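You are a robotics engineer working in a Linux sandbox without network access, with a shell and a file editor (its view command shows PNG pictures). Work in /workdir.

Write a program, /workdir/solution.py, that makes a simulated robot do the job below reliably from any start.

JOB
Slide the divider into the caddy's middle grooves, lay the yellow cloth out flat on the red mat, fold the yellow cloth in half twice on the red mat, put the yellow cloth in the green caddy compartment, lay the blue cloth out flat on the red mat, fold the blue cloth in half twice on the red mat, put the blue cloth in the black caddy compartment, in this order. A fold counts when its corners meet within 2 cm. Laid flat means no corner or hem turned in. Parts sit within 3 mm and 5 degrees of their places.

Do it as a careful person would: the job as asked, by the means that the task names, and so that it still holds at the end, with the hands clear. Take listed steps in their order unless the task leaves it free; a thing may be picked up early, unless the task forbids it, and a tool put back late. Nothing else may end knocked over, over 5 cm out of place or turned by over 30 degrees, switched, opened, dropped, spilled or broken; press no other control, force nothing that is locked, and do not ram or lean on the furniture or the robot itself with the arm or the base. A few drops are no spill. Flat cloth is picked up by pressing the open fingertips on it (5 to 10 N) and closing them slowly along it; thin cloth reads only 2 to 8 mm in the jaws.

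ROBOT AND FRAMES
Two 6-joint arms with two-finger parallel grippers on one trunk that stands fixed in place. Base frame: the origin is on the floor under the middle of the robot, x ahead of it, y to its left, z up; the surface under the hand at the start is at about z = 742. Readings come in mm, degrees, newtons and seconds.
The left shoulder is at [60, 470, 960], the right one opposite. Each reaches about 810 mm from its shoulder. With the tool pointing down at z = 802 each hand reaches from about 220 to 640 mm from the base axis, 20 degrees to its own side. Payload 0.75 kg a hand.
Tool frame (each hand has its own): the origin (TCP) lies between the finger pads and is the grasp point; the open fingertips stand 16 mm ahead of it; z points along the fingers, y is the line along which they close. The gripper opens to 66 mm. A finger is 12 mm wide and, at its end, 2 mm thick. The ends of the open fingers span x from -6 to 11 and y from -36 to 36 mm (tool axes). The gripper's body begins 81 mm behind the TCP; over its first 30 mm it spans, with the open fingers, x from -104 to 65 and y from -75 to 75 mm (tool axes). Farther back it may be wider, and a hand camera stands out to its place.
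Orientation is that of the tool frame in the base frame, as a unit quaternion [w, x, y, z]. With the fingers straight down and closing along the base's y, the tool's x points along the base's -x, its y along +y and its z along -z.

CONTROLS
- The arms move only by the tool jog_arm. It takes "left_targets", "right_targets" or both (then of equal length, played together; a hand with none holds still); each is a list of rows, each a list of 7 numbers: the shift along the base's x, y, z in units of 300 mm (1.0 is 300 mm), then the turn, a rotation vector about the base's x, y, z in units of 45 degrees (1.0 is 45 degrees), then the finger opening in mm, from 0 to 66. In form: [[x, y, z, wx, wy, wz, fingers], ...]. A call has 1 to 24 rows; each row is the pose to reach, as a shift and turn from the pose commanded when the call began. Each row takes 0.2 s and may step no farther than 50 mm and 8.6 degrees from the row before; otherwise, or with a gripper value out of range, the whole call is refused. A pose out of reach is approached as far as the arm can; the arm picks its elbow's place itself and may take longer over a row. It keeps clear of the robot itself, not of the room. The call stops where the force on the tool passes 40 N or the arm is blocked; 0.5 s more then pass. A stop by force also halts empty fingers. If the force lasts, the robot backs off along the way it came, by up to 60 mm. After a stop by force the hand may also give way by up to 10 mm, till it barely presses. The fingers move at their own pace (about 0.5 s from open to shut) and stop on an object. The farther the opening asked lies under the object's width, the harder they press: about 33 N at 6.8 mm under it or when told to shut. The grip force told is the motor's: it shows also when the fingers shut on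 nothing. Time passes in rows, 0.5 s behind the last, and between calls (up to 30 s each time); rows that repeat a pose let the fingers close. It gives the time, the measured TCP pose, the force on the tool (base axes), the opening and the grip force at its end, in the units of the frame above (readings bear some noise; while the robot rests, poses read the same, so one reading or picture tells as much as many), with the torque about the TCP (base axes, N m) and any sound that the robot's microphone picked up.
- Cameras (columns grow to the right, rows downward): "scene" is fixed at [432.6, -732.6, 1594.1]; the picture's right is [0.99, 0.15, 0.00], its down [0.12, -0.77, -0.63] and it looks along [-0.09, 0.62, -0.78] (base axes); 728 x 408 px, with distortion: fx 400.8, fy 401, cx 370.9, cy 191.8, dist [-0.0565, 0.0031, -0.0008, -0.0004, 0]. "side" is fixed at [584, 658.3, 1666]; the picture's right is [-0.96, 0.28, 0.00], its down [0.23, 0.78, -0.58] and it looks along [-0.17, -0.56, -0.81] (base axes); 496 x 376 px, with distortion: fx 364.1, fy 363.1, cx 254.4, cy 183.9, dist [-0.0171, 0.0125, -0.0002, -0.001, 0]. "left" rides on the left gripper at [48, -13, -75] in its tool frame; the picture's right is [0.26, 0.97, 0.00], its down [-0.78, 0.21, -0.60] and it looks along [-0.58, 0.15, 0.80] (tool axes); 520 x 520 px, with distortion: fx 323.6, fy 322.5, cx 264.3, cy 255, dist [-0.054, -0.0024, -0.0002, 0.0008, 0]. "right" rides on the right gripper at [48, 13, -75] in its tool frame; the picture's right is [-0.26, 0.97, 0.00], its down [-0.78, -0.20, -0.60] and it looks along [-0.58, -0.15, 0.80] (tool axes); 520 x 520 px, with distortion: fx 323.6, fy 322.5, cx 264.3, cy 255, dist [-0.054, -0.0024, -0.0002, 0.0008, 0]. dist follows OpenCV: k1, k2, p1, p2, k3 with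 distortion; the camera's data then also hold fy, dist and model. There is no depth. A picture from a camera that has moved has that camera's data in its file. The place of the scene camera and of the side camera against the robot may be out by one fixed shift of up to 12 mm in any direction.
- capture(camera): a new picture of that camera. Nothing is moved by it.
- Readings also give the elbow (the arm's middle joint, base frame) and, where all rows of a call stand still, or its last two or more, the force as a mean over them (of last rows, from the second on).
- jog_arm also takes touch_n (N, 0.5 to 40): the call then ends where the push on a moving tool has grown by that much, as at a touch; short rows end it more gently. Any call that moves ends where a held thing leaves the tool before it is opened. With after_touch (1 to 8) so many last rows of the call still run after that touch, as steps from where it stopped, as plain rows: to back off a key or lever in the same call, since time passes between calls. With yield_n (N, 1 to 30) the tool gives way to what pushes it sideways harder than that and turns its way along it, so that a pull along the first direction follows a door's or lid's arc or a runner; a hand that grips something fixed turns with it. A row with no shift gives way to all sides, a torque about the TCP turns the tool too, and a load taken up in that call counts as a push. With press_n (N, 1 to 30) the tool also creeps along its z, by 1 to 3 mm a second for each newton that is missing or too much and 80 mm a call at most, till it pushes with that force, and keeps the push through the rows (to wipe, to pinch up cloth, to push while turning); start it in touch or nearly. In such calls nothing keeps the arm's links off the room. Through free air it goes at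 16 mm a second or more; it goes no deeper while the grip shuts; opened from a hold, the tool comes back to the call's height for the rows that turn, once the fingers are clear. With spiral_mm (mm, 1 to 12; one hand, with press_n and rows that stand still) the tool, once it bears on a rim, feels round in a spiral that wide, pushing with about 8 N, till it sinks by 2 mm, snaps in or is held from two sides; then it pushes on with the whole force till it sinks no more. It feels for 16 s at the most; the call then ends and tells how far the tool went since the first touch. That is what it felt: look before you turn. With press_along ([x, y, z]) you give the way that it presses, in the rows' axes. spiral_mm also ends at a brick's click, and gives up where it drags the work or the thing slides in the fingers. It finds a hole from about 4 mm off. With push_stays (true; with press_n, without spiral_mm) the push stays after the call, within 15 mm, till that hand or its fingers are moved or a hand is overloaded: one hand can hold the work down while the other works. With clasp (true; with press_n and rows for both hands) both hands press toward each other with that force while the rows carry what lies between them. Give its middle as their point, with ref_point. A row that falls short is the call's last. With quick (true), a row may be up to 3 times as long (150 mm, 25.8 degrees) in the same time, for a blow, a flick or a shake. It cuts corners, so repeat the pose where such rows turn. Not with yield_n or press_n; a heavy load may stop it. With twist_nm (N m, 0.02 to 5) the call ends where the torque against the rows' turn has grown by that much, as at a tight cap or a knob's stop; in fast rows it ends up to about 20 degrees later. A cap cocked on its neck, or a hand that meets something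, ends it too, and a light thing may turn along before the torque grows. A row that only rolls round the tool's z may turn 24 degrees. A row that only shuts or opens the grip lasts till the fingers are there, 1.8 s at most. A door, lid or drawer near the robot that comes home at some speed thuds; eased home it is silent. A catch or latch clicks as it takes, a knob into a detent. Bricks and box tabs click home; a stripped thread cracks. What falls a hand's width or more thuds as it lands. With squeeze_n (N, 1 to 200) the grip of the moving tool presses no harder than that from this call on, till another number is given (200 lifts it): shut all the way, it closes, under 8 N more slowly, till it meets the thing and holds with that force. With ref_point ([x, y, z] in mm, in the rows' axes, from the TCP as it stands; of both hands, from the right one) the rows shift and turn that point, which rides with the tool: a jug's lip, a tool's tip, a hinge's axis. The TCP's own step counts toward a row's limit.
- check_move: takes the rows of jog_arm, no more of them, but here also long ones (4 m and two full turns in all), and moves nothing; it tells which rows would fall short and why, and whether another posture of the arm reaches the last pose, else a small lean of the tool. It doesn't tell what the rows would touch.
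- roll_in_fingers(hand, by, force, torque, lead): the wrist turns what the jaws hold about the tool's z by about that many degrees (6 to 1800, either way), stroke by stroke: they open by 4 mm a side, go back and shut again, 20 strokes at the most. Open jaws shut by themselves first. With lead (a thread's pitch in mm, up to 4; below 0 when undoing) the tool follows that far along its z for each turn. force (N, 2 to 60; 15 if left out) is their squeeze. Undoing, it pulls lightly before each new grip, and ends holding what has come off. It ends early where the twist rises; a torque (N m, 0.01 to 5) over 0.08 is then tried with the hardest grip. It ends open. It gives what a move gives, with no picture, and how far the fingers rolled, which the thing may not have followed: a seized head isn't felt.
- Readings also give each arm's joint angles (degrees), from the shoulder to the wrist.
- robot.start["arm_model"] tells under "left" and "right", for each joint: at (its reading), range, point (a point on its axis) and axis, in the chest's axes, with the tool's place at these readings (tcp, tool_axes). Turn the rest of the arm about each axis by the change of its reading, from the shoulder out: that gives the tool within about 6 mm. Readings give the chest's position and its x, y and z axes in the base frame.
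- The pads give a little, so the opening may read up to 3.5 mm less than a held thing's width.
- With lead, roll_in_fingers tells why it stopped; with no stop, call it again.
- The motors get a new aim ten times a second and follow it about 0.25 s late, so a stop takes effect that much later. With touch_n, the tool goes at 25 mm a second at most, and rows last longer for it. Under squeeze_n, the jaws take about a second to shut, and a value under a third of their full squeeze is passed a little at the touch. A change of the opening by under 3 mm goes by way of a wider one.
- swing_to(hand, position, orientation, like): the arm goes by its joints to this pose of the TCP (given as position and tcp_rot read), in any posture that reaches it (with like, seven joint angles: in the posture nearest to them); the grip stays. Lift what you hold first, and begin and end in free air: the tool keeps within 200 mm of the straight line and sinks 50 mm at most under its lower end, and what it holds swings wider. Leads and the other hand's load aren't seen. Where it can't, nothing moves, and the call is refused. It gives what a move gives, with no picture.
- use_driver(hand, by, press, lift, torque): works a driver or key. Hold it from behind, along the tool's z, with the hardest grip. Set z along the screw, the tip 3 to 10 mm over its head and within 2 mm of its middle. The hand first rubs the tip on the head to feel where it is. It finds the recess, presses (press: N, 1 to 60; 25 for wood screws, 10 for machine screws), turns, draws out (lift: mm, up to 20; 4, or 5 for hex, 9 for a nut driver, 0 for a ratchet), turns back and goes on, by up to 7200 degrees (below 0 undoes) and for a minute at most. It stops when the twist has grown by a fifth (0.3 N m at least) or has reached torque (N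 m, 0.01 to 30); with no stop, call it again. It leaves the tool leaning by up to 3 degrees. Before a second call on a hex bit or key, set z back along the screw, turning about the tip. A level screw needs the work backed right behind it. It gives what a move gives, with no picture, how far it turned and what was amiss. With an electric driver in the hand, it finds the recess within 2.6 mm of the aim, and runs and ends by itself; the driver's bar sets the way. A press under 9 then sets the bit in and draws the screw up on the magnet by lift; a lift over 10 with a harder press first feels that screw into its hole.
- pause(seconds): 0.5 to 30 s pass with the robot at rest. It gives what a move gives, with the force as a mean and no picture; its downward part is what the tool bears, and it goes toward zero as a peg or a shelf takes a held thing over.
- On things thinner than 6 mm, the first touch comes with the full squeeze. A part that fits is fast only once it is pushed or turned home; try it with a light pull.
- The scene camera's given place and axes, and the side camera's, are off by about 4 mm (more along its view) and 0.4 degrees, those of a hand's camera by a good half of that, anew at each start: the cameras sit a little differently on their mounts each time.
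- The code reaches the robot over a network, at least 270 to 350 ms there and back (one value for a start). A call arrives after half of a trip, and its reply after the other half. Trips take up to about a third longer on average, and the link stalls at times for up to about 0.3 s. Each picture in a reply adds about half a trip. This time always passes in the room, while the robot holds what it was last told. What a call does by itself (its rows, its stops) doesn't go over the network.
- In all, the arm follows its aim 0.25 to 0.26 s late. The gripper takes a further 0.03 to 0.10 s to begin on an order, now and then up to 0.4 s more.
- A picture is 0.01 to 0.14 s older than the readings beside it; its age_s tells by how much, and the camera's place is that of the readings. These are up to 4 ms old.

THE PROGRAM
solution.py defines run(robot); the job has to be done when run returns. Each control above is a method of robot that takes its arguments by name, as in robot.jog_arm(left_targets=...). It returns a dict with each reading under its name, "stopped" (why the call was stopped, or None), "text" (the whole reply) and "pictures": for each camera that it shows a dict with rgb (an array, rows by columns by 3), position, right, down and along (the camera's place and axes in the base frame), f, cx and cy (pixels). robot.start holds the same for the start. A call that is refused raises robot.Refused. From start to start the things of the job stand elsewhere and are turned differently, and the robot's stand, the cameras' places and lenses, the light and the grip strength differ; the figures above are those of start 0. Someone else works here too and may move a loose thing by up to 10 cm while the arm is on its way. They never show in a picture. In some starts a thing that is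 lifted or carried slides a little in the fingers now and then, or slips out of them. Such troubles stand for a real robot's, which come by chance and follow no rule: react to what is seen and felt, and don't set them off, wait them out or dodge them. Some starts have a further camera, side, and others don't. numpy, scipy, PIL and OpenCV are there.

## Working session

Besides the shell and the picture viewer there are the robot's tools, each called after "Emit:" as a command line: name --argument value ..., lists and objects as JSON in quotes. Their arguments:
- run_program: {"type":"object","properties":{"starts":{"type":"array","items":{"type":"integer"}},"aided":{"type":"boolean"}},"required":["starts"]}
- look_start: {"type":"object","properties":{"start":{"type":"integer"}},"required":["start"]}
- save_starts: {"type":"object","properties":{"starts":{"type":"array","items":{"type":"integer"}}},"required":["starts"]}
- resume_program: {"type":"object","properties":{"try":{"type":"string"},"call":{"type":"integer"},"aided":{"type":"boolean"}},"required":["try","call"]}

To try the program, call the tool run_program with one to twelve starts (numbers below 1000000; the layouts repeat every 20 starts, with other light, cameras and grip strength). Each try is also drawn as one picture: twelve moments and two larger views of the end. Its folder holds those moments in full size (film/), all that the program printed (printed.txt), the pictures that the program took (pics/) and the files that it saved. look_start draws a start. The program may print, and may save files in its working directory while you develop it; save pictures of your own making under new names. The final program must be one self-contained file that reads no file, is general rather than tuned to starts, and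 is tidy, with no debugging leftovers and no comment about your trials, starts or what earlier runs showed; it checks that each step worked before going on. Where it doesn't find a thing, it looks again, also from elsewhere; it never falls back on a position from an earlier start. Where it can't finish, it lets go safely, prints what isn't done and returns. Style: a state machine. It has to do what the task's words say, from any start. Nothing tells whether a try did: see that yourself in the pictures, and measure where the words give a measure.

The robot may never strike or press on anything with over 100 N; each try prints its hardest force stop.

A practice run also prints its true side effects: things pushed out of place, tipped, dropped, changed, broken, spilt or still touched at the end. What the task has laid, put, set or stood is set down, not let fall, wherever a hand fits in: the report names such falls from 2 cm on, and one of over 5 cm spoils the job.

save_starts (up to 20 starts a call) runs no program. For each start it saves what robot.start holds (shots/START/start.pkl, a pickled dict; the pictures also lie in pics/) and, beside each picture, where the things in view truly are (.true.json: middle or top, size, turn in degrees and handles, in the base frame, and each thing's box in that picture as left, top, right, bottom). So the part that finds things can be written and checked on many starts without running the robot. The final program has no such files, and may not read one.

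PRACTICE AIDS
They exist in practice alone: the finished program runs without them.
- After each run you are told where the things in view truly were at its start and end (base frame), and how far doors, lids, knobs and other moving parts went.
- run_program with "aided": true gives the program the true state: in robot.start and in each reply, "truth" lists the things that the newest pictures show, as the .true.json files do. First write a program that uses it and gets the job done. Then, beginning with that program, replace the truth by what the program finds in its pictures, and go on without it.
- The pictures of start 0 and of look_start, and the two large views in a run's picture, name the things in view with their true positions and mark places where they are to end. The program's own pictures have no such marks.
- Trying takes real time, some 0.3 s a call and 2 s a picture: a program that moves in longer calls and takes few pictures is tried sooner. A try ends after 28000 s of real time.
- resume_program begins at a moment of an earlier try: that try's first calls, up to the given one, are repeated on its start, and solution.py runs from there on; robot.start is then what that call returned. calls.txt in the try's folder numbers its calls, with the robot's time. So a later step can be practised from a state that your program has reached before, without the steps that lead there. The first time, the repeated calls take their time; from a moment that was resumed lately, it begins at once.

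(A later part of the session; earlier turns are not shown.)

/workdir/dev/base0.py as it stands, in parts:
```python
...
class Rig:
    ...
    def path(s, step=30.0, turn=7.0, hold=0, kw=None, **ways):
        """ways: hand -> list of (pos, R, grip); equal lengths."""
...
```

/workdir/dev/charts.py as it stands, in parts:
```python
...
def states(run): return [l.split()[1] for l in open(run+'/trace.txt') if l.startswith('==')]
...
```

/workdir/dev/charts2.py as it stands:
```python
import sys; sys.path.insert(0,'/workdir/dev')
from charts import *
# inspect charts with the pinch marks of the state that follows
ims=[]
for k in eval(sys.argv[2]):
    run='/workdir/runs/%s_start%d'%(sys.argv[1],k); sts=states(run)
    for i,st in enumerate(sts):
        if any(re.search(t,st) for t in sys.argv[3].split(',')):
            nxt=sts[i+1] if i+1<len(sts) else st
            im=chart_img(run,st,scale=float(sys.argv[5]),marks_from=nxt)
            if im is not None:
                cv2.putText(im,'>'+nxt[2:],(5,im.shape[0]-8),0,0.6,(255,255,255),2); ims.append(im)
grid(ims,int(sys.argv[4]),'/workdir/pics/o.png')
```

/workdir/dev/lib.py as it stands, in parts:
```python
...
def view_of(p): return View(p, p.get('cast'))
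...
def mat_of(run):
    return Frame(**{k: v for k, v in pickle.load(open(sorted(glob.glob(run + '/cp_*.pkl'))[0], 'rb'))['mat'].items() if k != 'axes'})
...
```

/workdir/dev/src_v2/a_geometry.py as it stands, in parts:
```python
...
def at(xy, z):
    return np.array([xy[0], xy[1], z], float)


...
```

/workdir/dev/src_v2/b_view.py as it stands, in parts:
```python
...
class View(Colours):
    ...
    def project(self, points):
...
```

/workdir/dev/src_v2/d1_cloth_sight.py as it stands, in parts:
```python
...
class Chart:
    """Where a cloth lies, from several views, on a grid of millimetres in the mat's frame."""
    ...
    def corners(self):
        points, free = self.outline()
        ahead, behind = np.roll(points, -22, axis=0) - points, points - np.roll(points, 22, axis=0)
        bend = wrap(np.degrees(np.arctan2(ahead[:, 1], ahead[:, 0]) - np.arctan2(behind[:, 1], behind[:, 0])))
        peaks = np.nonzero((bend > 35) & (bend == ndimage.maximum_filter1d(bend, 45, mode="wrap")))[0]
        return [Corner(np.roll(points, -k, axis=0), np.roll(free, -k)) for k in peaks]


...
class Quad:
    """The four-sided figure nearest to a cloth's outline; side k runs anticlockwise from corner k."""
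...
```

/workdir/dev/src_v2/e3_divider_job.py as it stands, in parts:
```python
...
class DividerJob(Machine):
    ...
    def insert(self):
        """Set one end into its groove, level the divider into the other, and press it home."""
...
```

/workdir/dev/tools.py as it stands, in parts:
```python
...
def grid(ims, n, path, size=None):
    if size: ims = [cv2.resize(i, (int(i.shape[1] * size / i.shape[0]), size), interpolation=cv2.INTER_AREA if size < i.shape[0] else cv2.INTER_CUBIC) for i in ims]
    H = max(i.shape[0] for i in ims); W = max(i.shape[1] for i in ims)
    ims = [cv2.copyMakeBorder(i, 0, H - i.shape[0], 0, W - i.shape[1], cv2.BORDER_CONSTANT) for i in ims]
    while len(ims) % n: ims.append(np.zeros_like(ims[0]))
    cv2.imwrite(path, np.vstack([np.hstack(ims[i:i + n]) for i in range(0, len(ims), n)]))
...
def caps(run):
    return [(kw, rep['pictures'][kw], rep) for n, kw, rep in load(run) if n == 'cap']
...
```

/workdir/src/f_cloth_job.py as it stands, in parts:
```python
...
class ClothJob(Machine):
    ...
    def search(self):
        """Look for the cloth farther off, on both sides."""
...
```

View /workdir/pics/o.png

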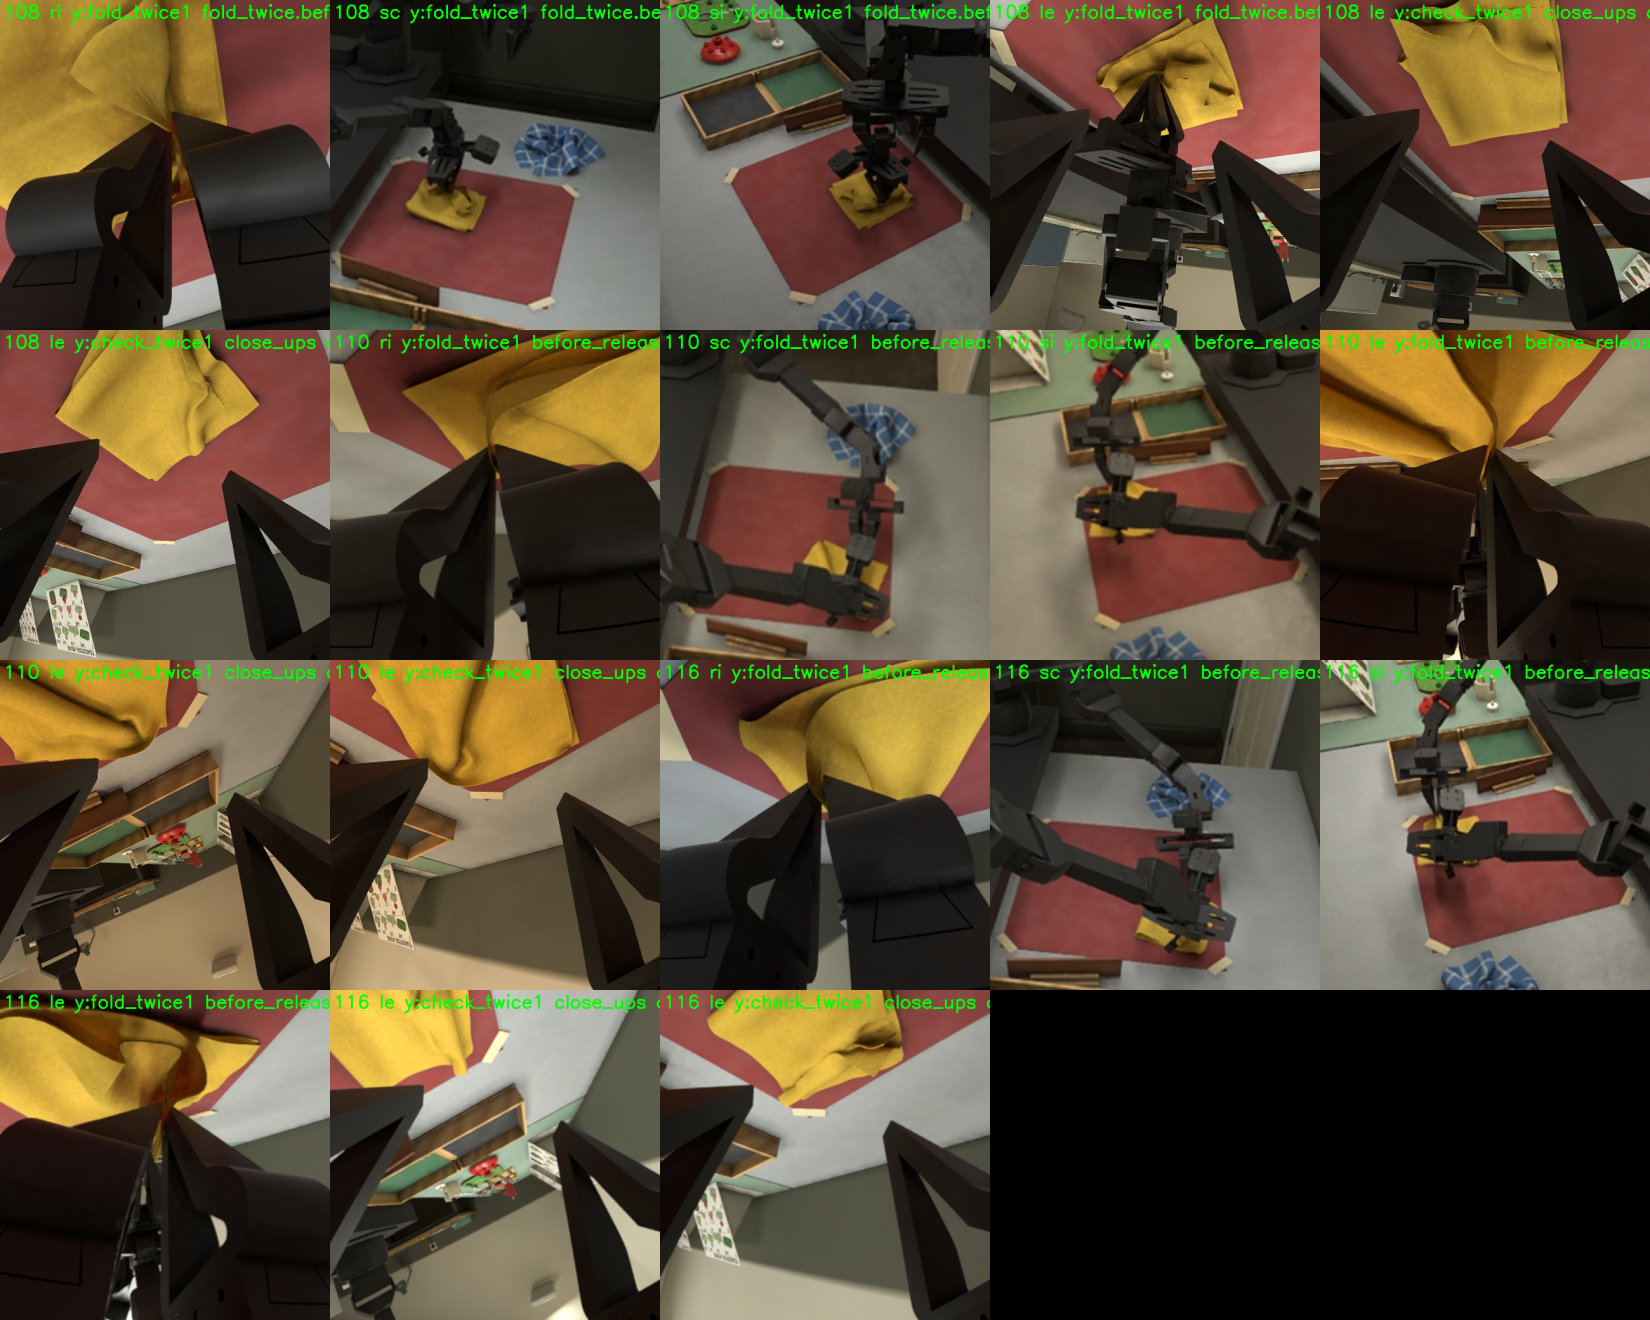

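```bash
cd /workdir/dev; rm -f ../pics/o.png; cat charts.py | head -60; python3 charts.py 020 "[108,110,116]" "check_once,check_twice,check_stowed" 3 1.0; ls ../pics/o.png
```

```text
import sys; sys.path.insert(0,'/workdir/dev')
from lib import *
import re
def pinches(run, state):
    """fingertip pairs where the hands came down in that state"""
    out=[]; lines=[l for l in open(run+'/trace.txt') if (' '+state+' ') in l and 'pinch' in l]
    for l in lines[1:2]:
        for m in re.finditer(r'\| (\w) tip\[([^\]]*)\] aim\S*.*? yaw(-?\d+).*? o([\d.]+)', l):
            tip=np.array(m.group(2).split(),float)[:2]; d=toward(float(m.group(3))+90)*float(m.group(4))/2
            out+= [tip+d, tip-d]
    ops=re.findall(r' o([\d.]+) g(\d+)', lines[-1]) if lines else []
    return out, ' '.join('%s/%s'%o for o in ops)
def chart_img(run, state, crop=(60,560,0,500), scale=0.62, sub='see', marks_from=None):
    vs=[view_of(p) for k,p,r in caps(run) if r['tag'].startswith(state+' ') and re.search(sub, r['tag'])]
    if not vs: return None
    ch=Chart(mat_of(run),'yellow' if state[0]=='y' else 'blue',vs); marks,ops=pinches(run,marks_from or state)
    im=draw_chart(ch,vs,1.0,marks)
    im=im[crop[0]:crop[1], im.shape[1]-crop[3]:im.shape[1]-crop[2]].copy()
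    cv2.putText(im,'%s %s %d %s'%(run.split('start')[-1],state[2:].replace('take_','')[:4]+state[-1],ch.area//1000,ops),(5,26),0,0.9,(255,255,255),2)
    return cv2.resize(im,None,fx=scale,fy=scale,interpolation=cv2.INTER_AREA)
def states(run): return [l.split()[1] for l in open(run+'/trace.txt') if l.startswith('==')]
if __name__=='__main__':
    ims=[]
    for k in eval(sys.argv[2]):
        run='/workdir/runs/%s_start%d'%(sys.argv[1],k)
        for st in states(run):
            if any(re.search(t,st) for t in sys.argv[3].split(',')):
                im=chart_img(run,st,scale=float(sys.argv[5]) if len(sys.argv)>5 else 0.62)
                if im is not None: ims.append(im)
    grid(ims,int(sys.argv[4]),'/workdir/pics/o.png')
../pics/o.png
```

View /workdir/pics/o.png

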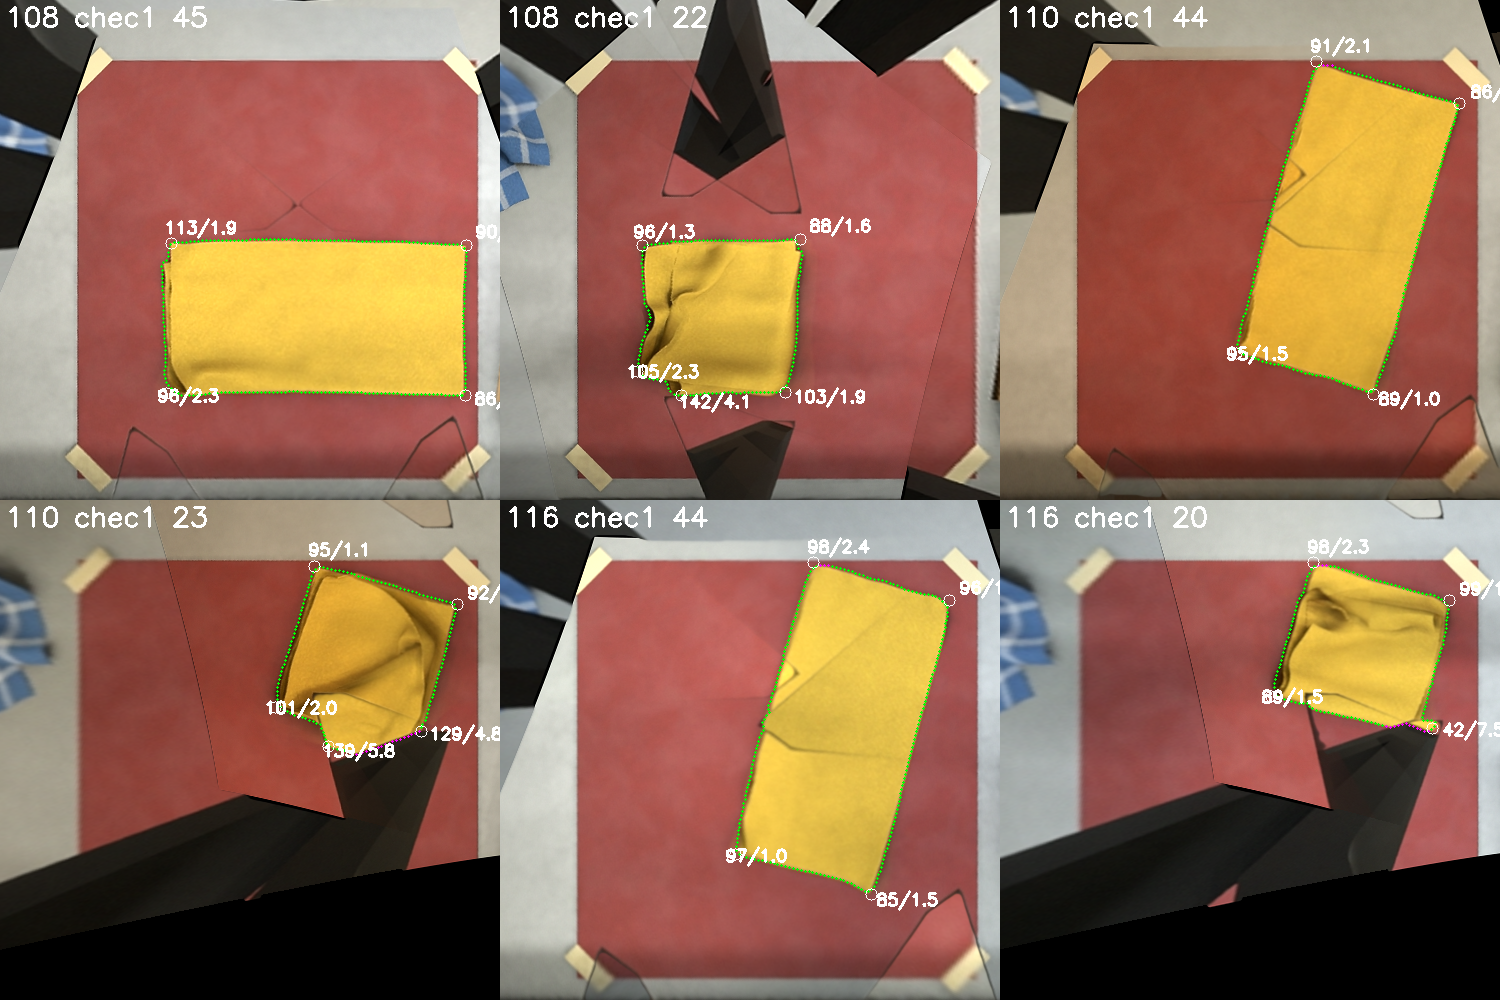

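```bash
cd /workdir/dev; rm -f ../pics/o.png; python3 - <<'E'
import sys; sys.path.insert(0,'/workdir/dev')
from lib import *
import re
ims=[]
for c,p,r in caps('/workdir/runs/020_start108'):
    if re.search('held|closeup|check_twice1|check_stowed',r['tag']) and c in('left','right'):
        im=p['rgb'][:,:,::-1].copy()
        hsv=cv2.cvtColor(im,cv2.COLOR_BGR2HSV); m=(hsv[...,0]>15)&(hsv[...,0]<32)&(hsv[...,1]>150)&(hsv[...,2]>90)
        ys,xs=np.nonzero(m)
        if len(xs)<100: continue
        cx,cy=(np.percentile(xs,1)+np.percentile(xs,99))/2,(np.percentile(ys,1)+np.percentile(ys,99))/2
        h=int(max(np.percentile(xs,99)-np.percentile(xs,1),np.percentile(ys,99)-np.percentile(ys,1))*1.15)
        im=cv2.resize(cv2.getRectSubPix(im,(h,h),(cx,cy)),(500,500),interpolation=cv2.INTER_CUBIC)
        cv2.putText(im,c[0]+' '+r['tag'][2:24],(5,25),0,0.7,(0,255,0),2); ims.append(im)
grid(ims,3,'/workdir/pics/o.png')
E
grep -E "fold_twice1|fold_once1" ../runs/020_start108/trace.txt | cut -c1-260
```

```text
#121 y:fold_once1 pinch_crease t=277.5 n8   | l tip[438.7 143.5 847. ] aim[435.5 140.4 842. ] yaw-92 lean[1. 0.] F[ 1. -0.  3.] o48.2 g0 | r tip[ 436.7 -135.7  845.1] aim[ 430.6 -132.4  842.6] yaw89 lean[ 1. -0.] F[1. 1. 2.] o47.9 g0
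#124 y:fold_once1 pinch_crease.pinch.touch_down t=280.9 n3   | l tip[436.8 140.8 764.3] aim[435.3 140.3 764.1] yaw-91 lean[0. 0.] F[ 1. -1.  2.] o48.2 g0 | r tip[ 431.1 -133.7  765.5] aim[ 430.6 -132.4  764.6] yaw89 lean[ 0. -0.] F[ 1. -0.  1.] o47.9 g0
#125 y:fold_once1 pinch_crease.pinch.touch_down t=282.2 n2   | l tip[433.5 140.7 742.7] aim[434.5 139.9 743.1] yaw-91 lean[-0.  0.] F[-3.  4.  5.] o48.0 g1 | r tip[ 428.1 -134.3  744.2] aim[ 430.4 -131.3  743.7] yaw89 lean[-1. -0.] F[-2. -5.  6.] o47.8 g0
#126 y:fold_once1 pinch_crease.pinch t=287.2 n14   | l tip[435.4 139.2 742.5] aim[433.5 140.7 742.7] yaw-91 lean[ 0. -0.] F[-2.  4. 10.] o1.7 g33 | r tip[ 432.2 -131.5  743.8] aim[ 428.1 -134.3  744.2] yaw88 lean[-0.  0.] F[ 1. -1.  9.] o0.2 g24
#127 y:fold_once1 pinch_crease.unpinch t=291.1 n8   | r tip[ 423.2 -128.1  744.2] aim[ 432.2 -131.5  743.8] yaw89 lean[-1. -0.] F[-3. -1.  8.] o47.2 g0
#128 y:fold_once1 pinch_crease.unpinch t=292.4 n2   | r tip[ 418.  -133.5  775.5] aim[ 423.  -128.5  793.8] yaw89 lean[-2. -1.] F[ 1. -0. -3.] o48.2 g0
#129 y:fold_once1 pinch_crease.pinch.touch_down t=293.5 n1   | r tip[ 433.1 -129.   779.1] aim[ 430.6 -132.4  764.6] yaw89 lean[-0.  1.] F[-5. -5.  1.] o48.2 g0
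#130 y:fold_once1 pinch_crease.pinch.touch_down t=295.2 n4   | r tip[ 434.  -130.8  748. ] aim[ 429.  -134.5  743.7] yaw89 lean[-0.  1.] F[1. 2. 2.] o48.2 g0
#131 y:fold_once1 pinch_crease.pinch t=304.0 n14   | r tip[ 438.3 -131.2  743.9] aim[ 434.  -130.8  748. ] yaw89 lean[-0.  1.] F[-4. -4. 12.] o4.6 g4
#132 y:fold_once1 pinch_crease.pinch t=305.7 n3   | r tip[ 438.1 -131.1  743.8] aim[ 438.3 -131.2  743.9] yaw89 lean[-0.  1.] F[ 0.  1. 12.] o1.5 g33
#133 y:fold_once1 lay t=308.6 n10   | l tip[539.6  88.6 887.4] aim[550.2  95.  902.9] yaw-91 lean[11. -9.] F[-11.   8.  -1.] o1.7 g34 | r tip[ 544.8 -184.6  886.9] aim[ 549.9 -187.3  900.5] yaw88 lean[-0. -0.] F[-12.  -7.  -2.] o1.5 g33
#134 y:fold_once1 lay t=311.9 n12   | l tip[296.5  96.7 768.3] aim[289.8  96.5 752.3] yaw-92 lean[22. -2.] F[ 1. -5.  2.] o1.7 g33 | r tip[ 294.5 -185.3  763.3] aim[ 290.3 -188.3  753. ] yaw89 lean[21.  1.] F[1. 5. 3.] o1.5 g33
#135 y:fold_once1 let_go t=313.6 n6  REACH | l tip[281.2 109.6 757.2] aim[265.8  98.1 824.1] yaw-92 lean[21.  0.] F[ 4. -6. -5.] o21.9 g0 | r tip[ 292.3 -194.2  749.5] aim[ 264.7 -186.5  824.9] yaw88 lean[21. -0.] F[ 3.  1. -2.] o21.5 g0
#136 y:fold_once1 let_go t=314.6 n3  REACH | l tip[272.8 103.1 776.7] aim[265.8  98.1 824.1] yaw-92 lean[22. -1.] F[ 3. -4. -4.] o21.9 g0 | r tip[ 291.  -195.1  749.4] aim[ 264.7 -186.5  824.9] yaw88 lean[21. -0.] F[ 3.  2. -3.] o21.5 g0
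#137 y:fold_once1 let_go t=315.7 n3  REACH | l tip[269.3 103.4 784.9] aim[265.8  98.1 824.1] yaw-92 lean[21. -0.] F[ 0. -1. -5.] o21.9 g0 | r tip[ 290.8 -195.3  749.3] aim[ 264.7 -186.5  824.9] yaw88 lean[21. -0.] F[ 2.  4. -4.] o21.5 g0
#138 y:fold_once1 let_go t=316.8 n3  REACH | l tip[270.3 100.  791.8] aim[265.8  98.1 824.1] yaw-92 lean[22. -1.] F[ 1. -2. -2.] o21.9 g0 | r tip[ 290.7 -195.4  749.3] aim[ 264.7 -186.5  824.9] yaw88 lean[21. -0.] F[ 3.  3. -2.] o21.5 g0
   MOVE y:fold_once1 let_go out of reach
== y:fold_once1 -> check_once t=317 real=1254  
#142 y:fold_twice1 fold_twice t=326.0 n18   | r tip[ 348.9 -181.5  842.6] aim[ 345.9 -179.7  832.7] yaw-0 lean[0. 2.] F[ 2. -1.  2.] o47.6 g0
#143 y:fold_twice1 fold_twice.pinch.touch_down t=327.5 n3   | r tip[ 345.5 -179.8  764.9] aim[ 346.  -179.7  764.8] yaw-2 lean[0. 3.] F[2. 0. 3.] o47.6 g0
#144 y:fold_twice1 fold_twice.pinch.touch_down t=328.8 n2   | r tip[ 343.5 -178.1  744.3] aim[ 346.4 -179.3  743.8] yaw-1 lean[-0.  4.] F[-0. -1.  9.] o48.1 g1
#145 y:fold_twice1 fold_twice.pinch t=332.4 n14   | r tip[ 337.6 -150.3  743.6] aim[ 333.7 -140.3  744.4] yaw-1 lean[-1.  3.] F[ -4. -10.   9.] o2.2 g33
#146 y:fold_twice1 fold_twice t=336.7 n17   | r tip[345.5  71.1 780.4] aim[349.3  67.4 788.9] yaw0 lean[5. 9.] F[-3. -7.  2.] o2.2 g33
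#147 y:fold_twice1 fold_twice.touch_down t=337.8 n1   | r tip[349.3  78.4 775.3] aim[349.4  74.4 773.6] yaw-0 lean[ 6. 11.] F[1. 3. 0.] o2.2 g33
#148 y:fold_twice1 fold_twice.touch_down t=339.1 n2   | r tip[347.2  75.6 755.9] aim[349.6  71.8 752.6] yaw-1 lean[ 6. 11.] F[-0.  2.  2.] o2.2 g33
#152 y:fold_twice1 fold_twice.before_release t=342.6 n5   | l tip[401.2 134.4 888. ] aim[405.2 133.8 883.5] yaw-135 lean[-20. -21.] F[ 1. -0.  2.] o66.0 g0
#154 y:fold_twice1 fold_twice.park t=347.3 n15   | l tip[ 353.7  398.3 1030.3] aim[ 348.5  401.5 1032.9] yaw-46 lean[0. 0.] F[ 6. -2.  2.] o66.0 g0
#155 y:fold_twice1 fold_twice t=350.4 n11   | r tip[350.3 111.4 787.8] aim[349.3 120.1 815. ] yaw-2 lean[ 9. 16.] F[ 0.  1. -5.] o24.5 g0
== y:fold_twice1 -> check_twice t=350 real=1392  
```

View /workdir/pics/o.png

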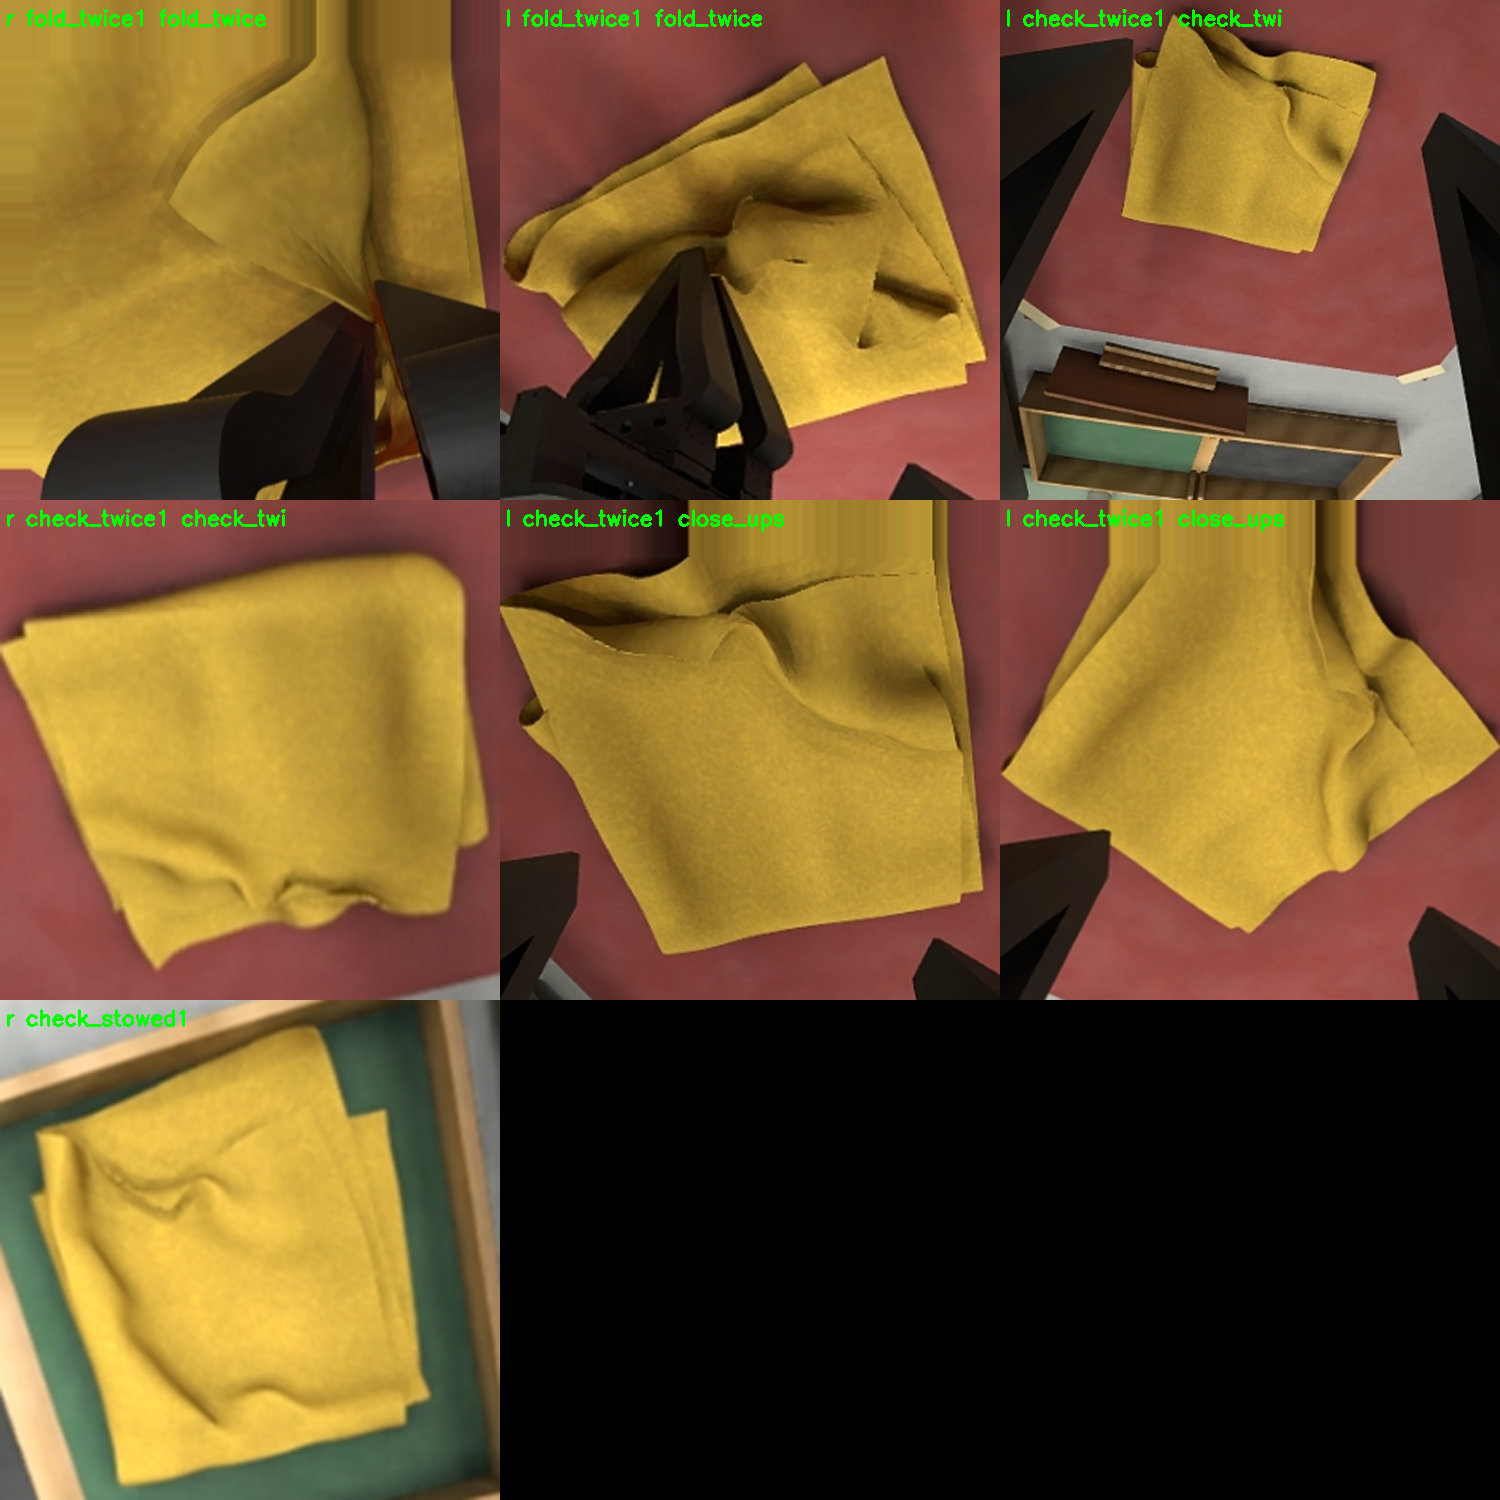

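```bash
cd /workdir/dev; rm -f ../pics/o.png; python3 charts2.py 020 "[112,114,115]" "inspect(2|3|5|7|8|10)$" 6 0.6; ls ../pics/o.png
```

```text
../pics/o.png
```

View /workdir/pics/o.png

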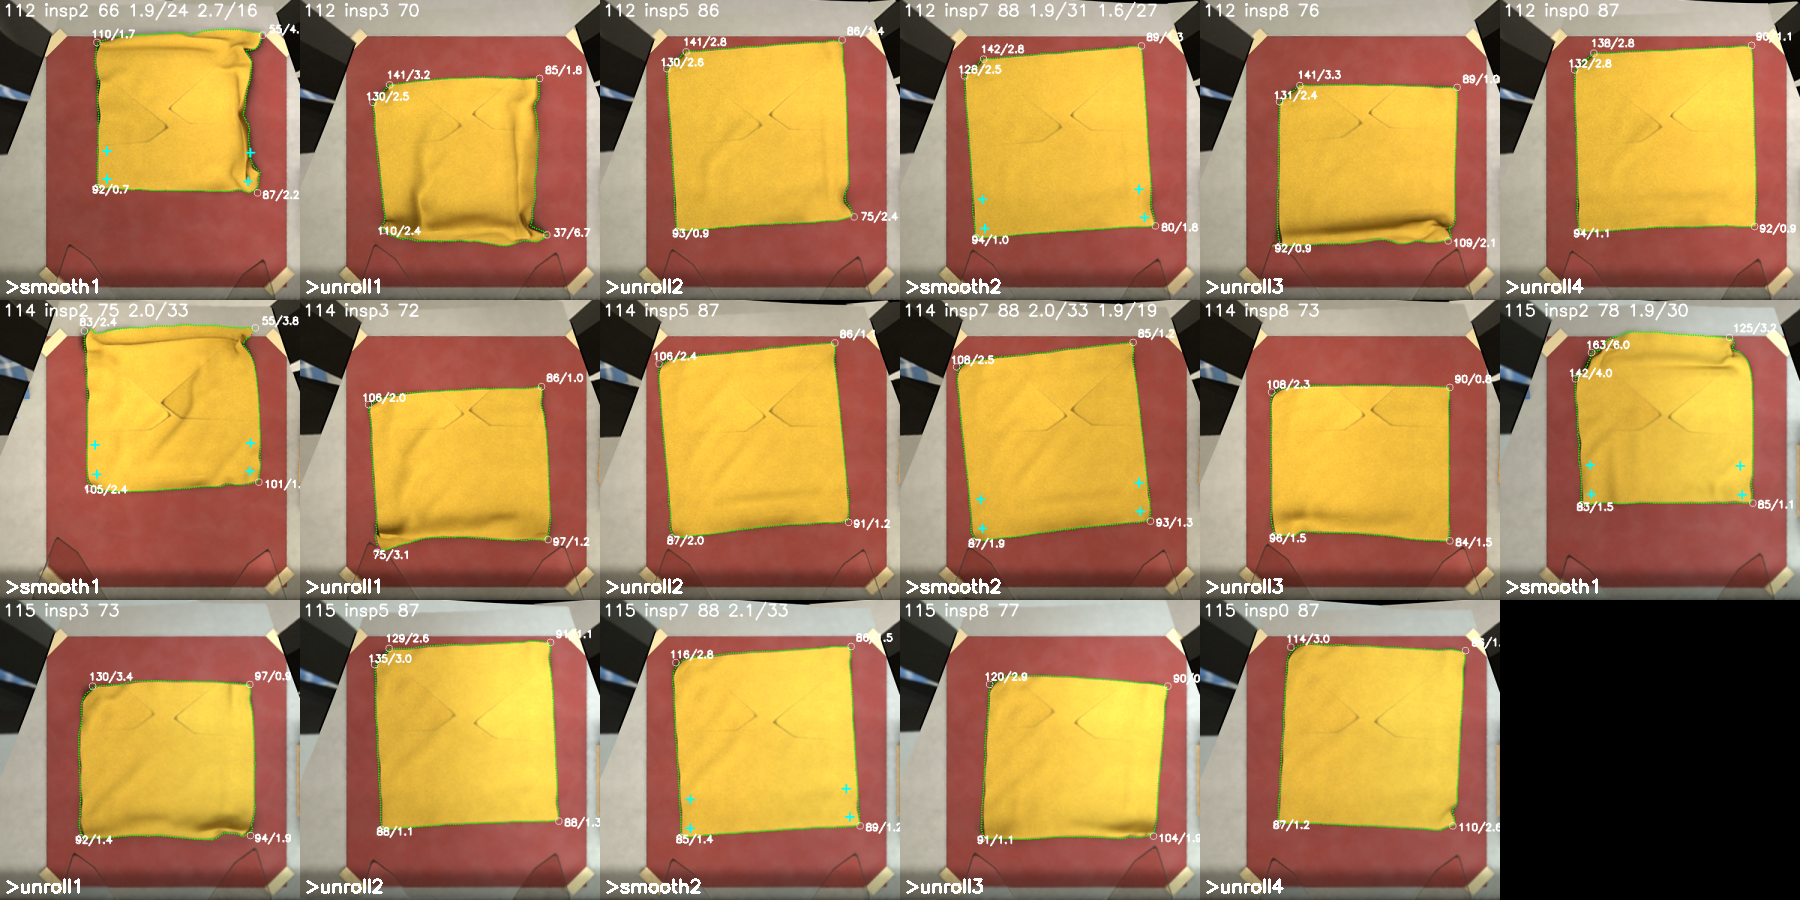

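```bash
cd /workdir/dev; rm -f ../pics/o.png; cat > corner_zoom.py <<'E'
import sys; sys.path.insert(0,'/workdir/dev')
from charts import *
# corner_zoom.py RUN "[starts]" stateRegex cornerIndex cam
ims=[]
for k in eval(sys.argv[2]):
    run='/workdir/runs/%s_start%d'%(sys.argv[1],k); C=caps(run)
    for st in states(run):
        if not re.search(sys.argv[3],st): continue
        ps=[(c,p) for c,p,r in C if r['tag'].startswith(st+' ') and 'see' in r['tag']]
        if not ps: continue
        ch=Chart(mat_of(run),'yellow' if st[0]=='y' else 'blue',[view_of(p) for c,p in ps]); xy=Quad(ch).corners[int(sys.argv[4])]
        for c,p in ps:
            if c==sys.argv[5]:
                u,v=view_of(p).project(np.array([at(xy,743)]))[0]
                im=cv2.resize(cv2.getRectSubPix(p['rgb'][:,:,::-1].copy(),(100,100),(float(u),float(v))),(300,300),interpolation=cv2.INTER_CUBIC)
                cv2.putText(im,'%d %s'%(k,st[2:]),(5,20),0,0.6,(0,255,0),2); ims.append(im)
grid(ims,6,'/workdir/pics/o.png')
E
python3 corner_zoom.py 020 "[112,114,115]" "inspect(2|3|4|5|7|8)$" 3 left;  python3 corner_zoom.py 020 "[112,114,115]" "inspect(2|3|4|5|7|8)$" 1 left >/dev/null; python3 - <<'E'
import sys; sys.path.insert(0,'/workdir/dev')
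E
grep -h "corners" ../runs/020_start112/trace.txt | head -4
```

```text
   corners [[224.0, 409.0], [312.0, 181.0], [436.0, 280.0], [379.0, 366.0]] free 1.00
   corners [[350.0, 109.0], [346.0, -147.0], [592.0, -143.0], [618.0, 110.0]] free 1.00
   corners [[263.0, 127.0], [266.0, -117.0], [539.0, -125.0], [525.0, 153.0]] free 1.00
   corners [[308.0, 147.0], [322.0, -135.0], [617.0, -138.0], [599.0, 163.0]] free 1.00
```

```bash
cd /workdir/dev; rm -f ../pics/o.png; python3 corner_zoom.py 020 "[112,114,115]" "inspect(2|3|4|5|7|8)$" 3 left; cp ../pics/o.png ../pics/o1.png;  python3 charts.py 020 "[108,110,116,112,114,115,113,117,118,119]" "take_neighbour" 4 0.8
```

```text
(no output)
```

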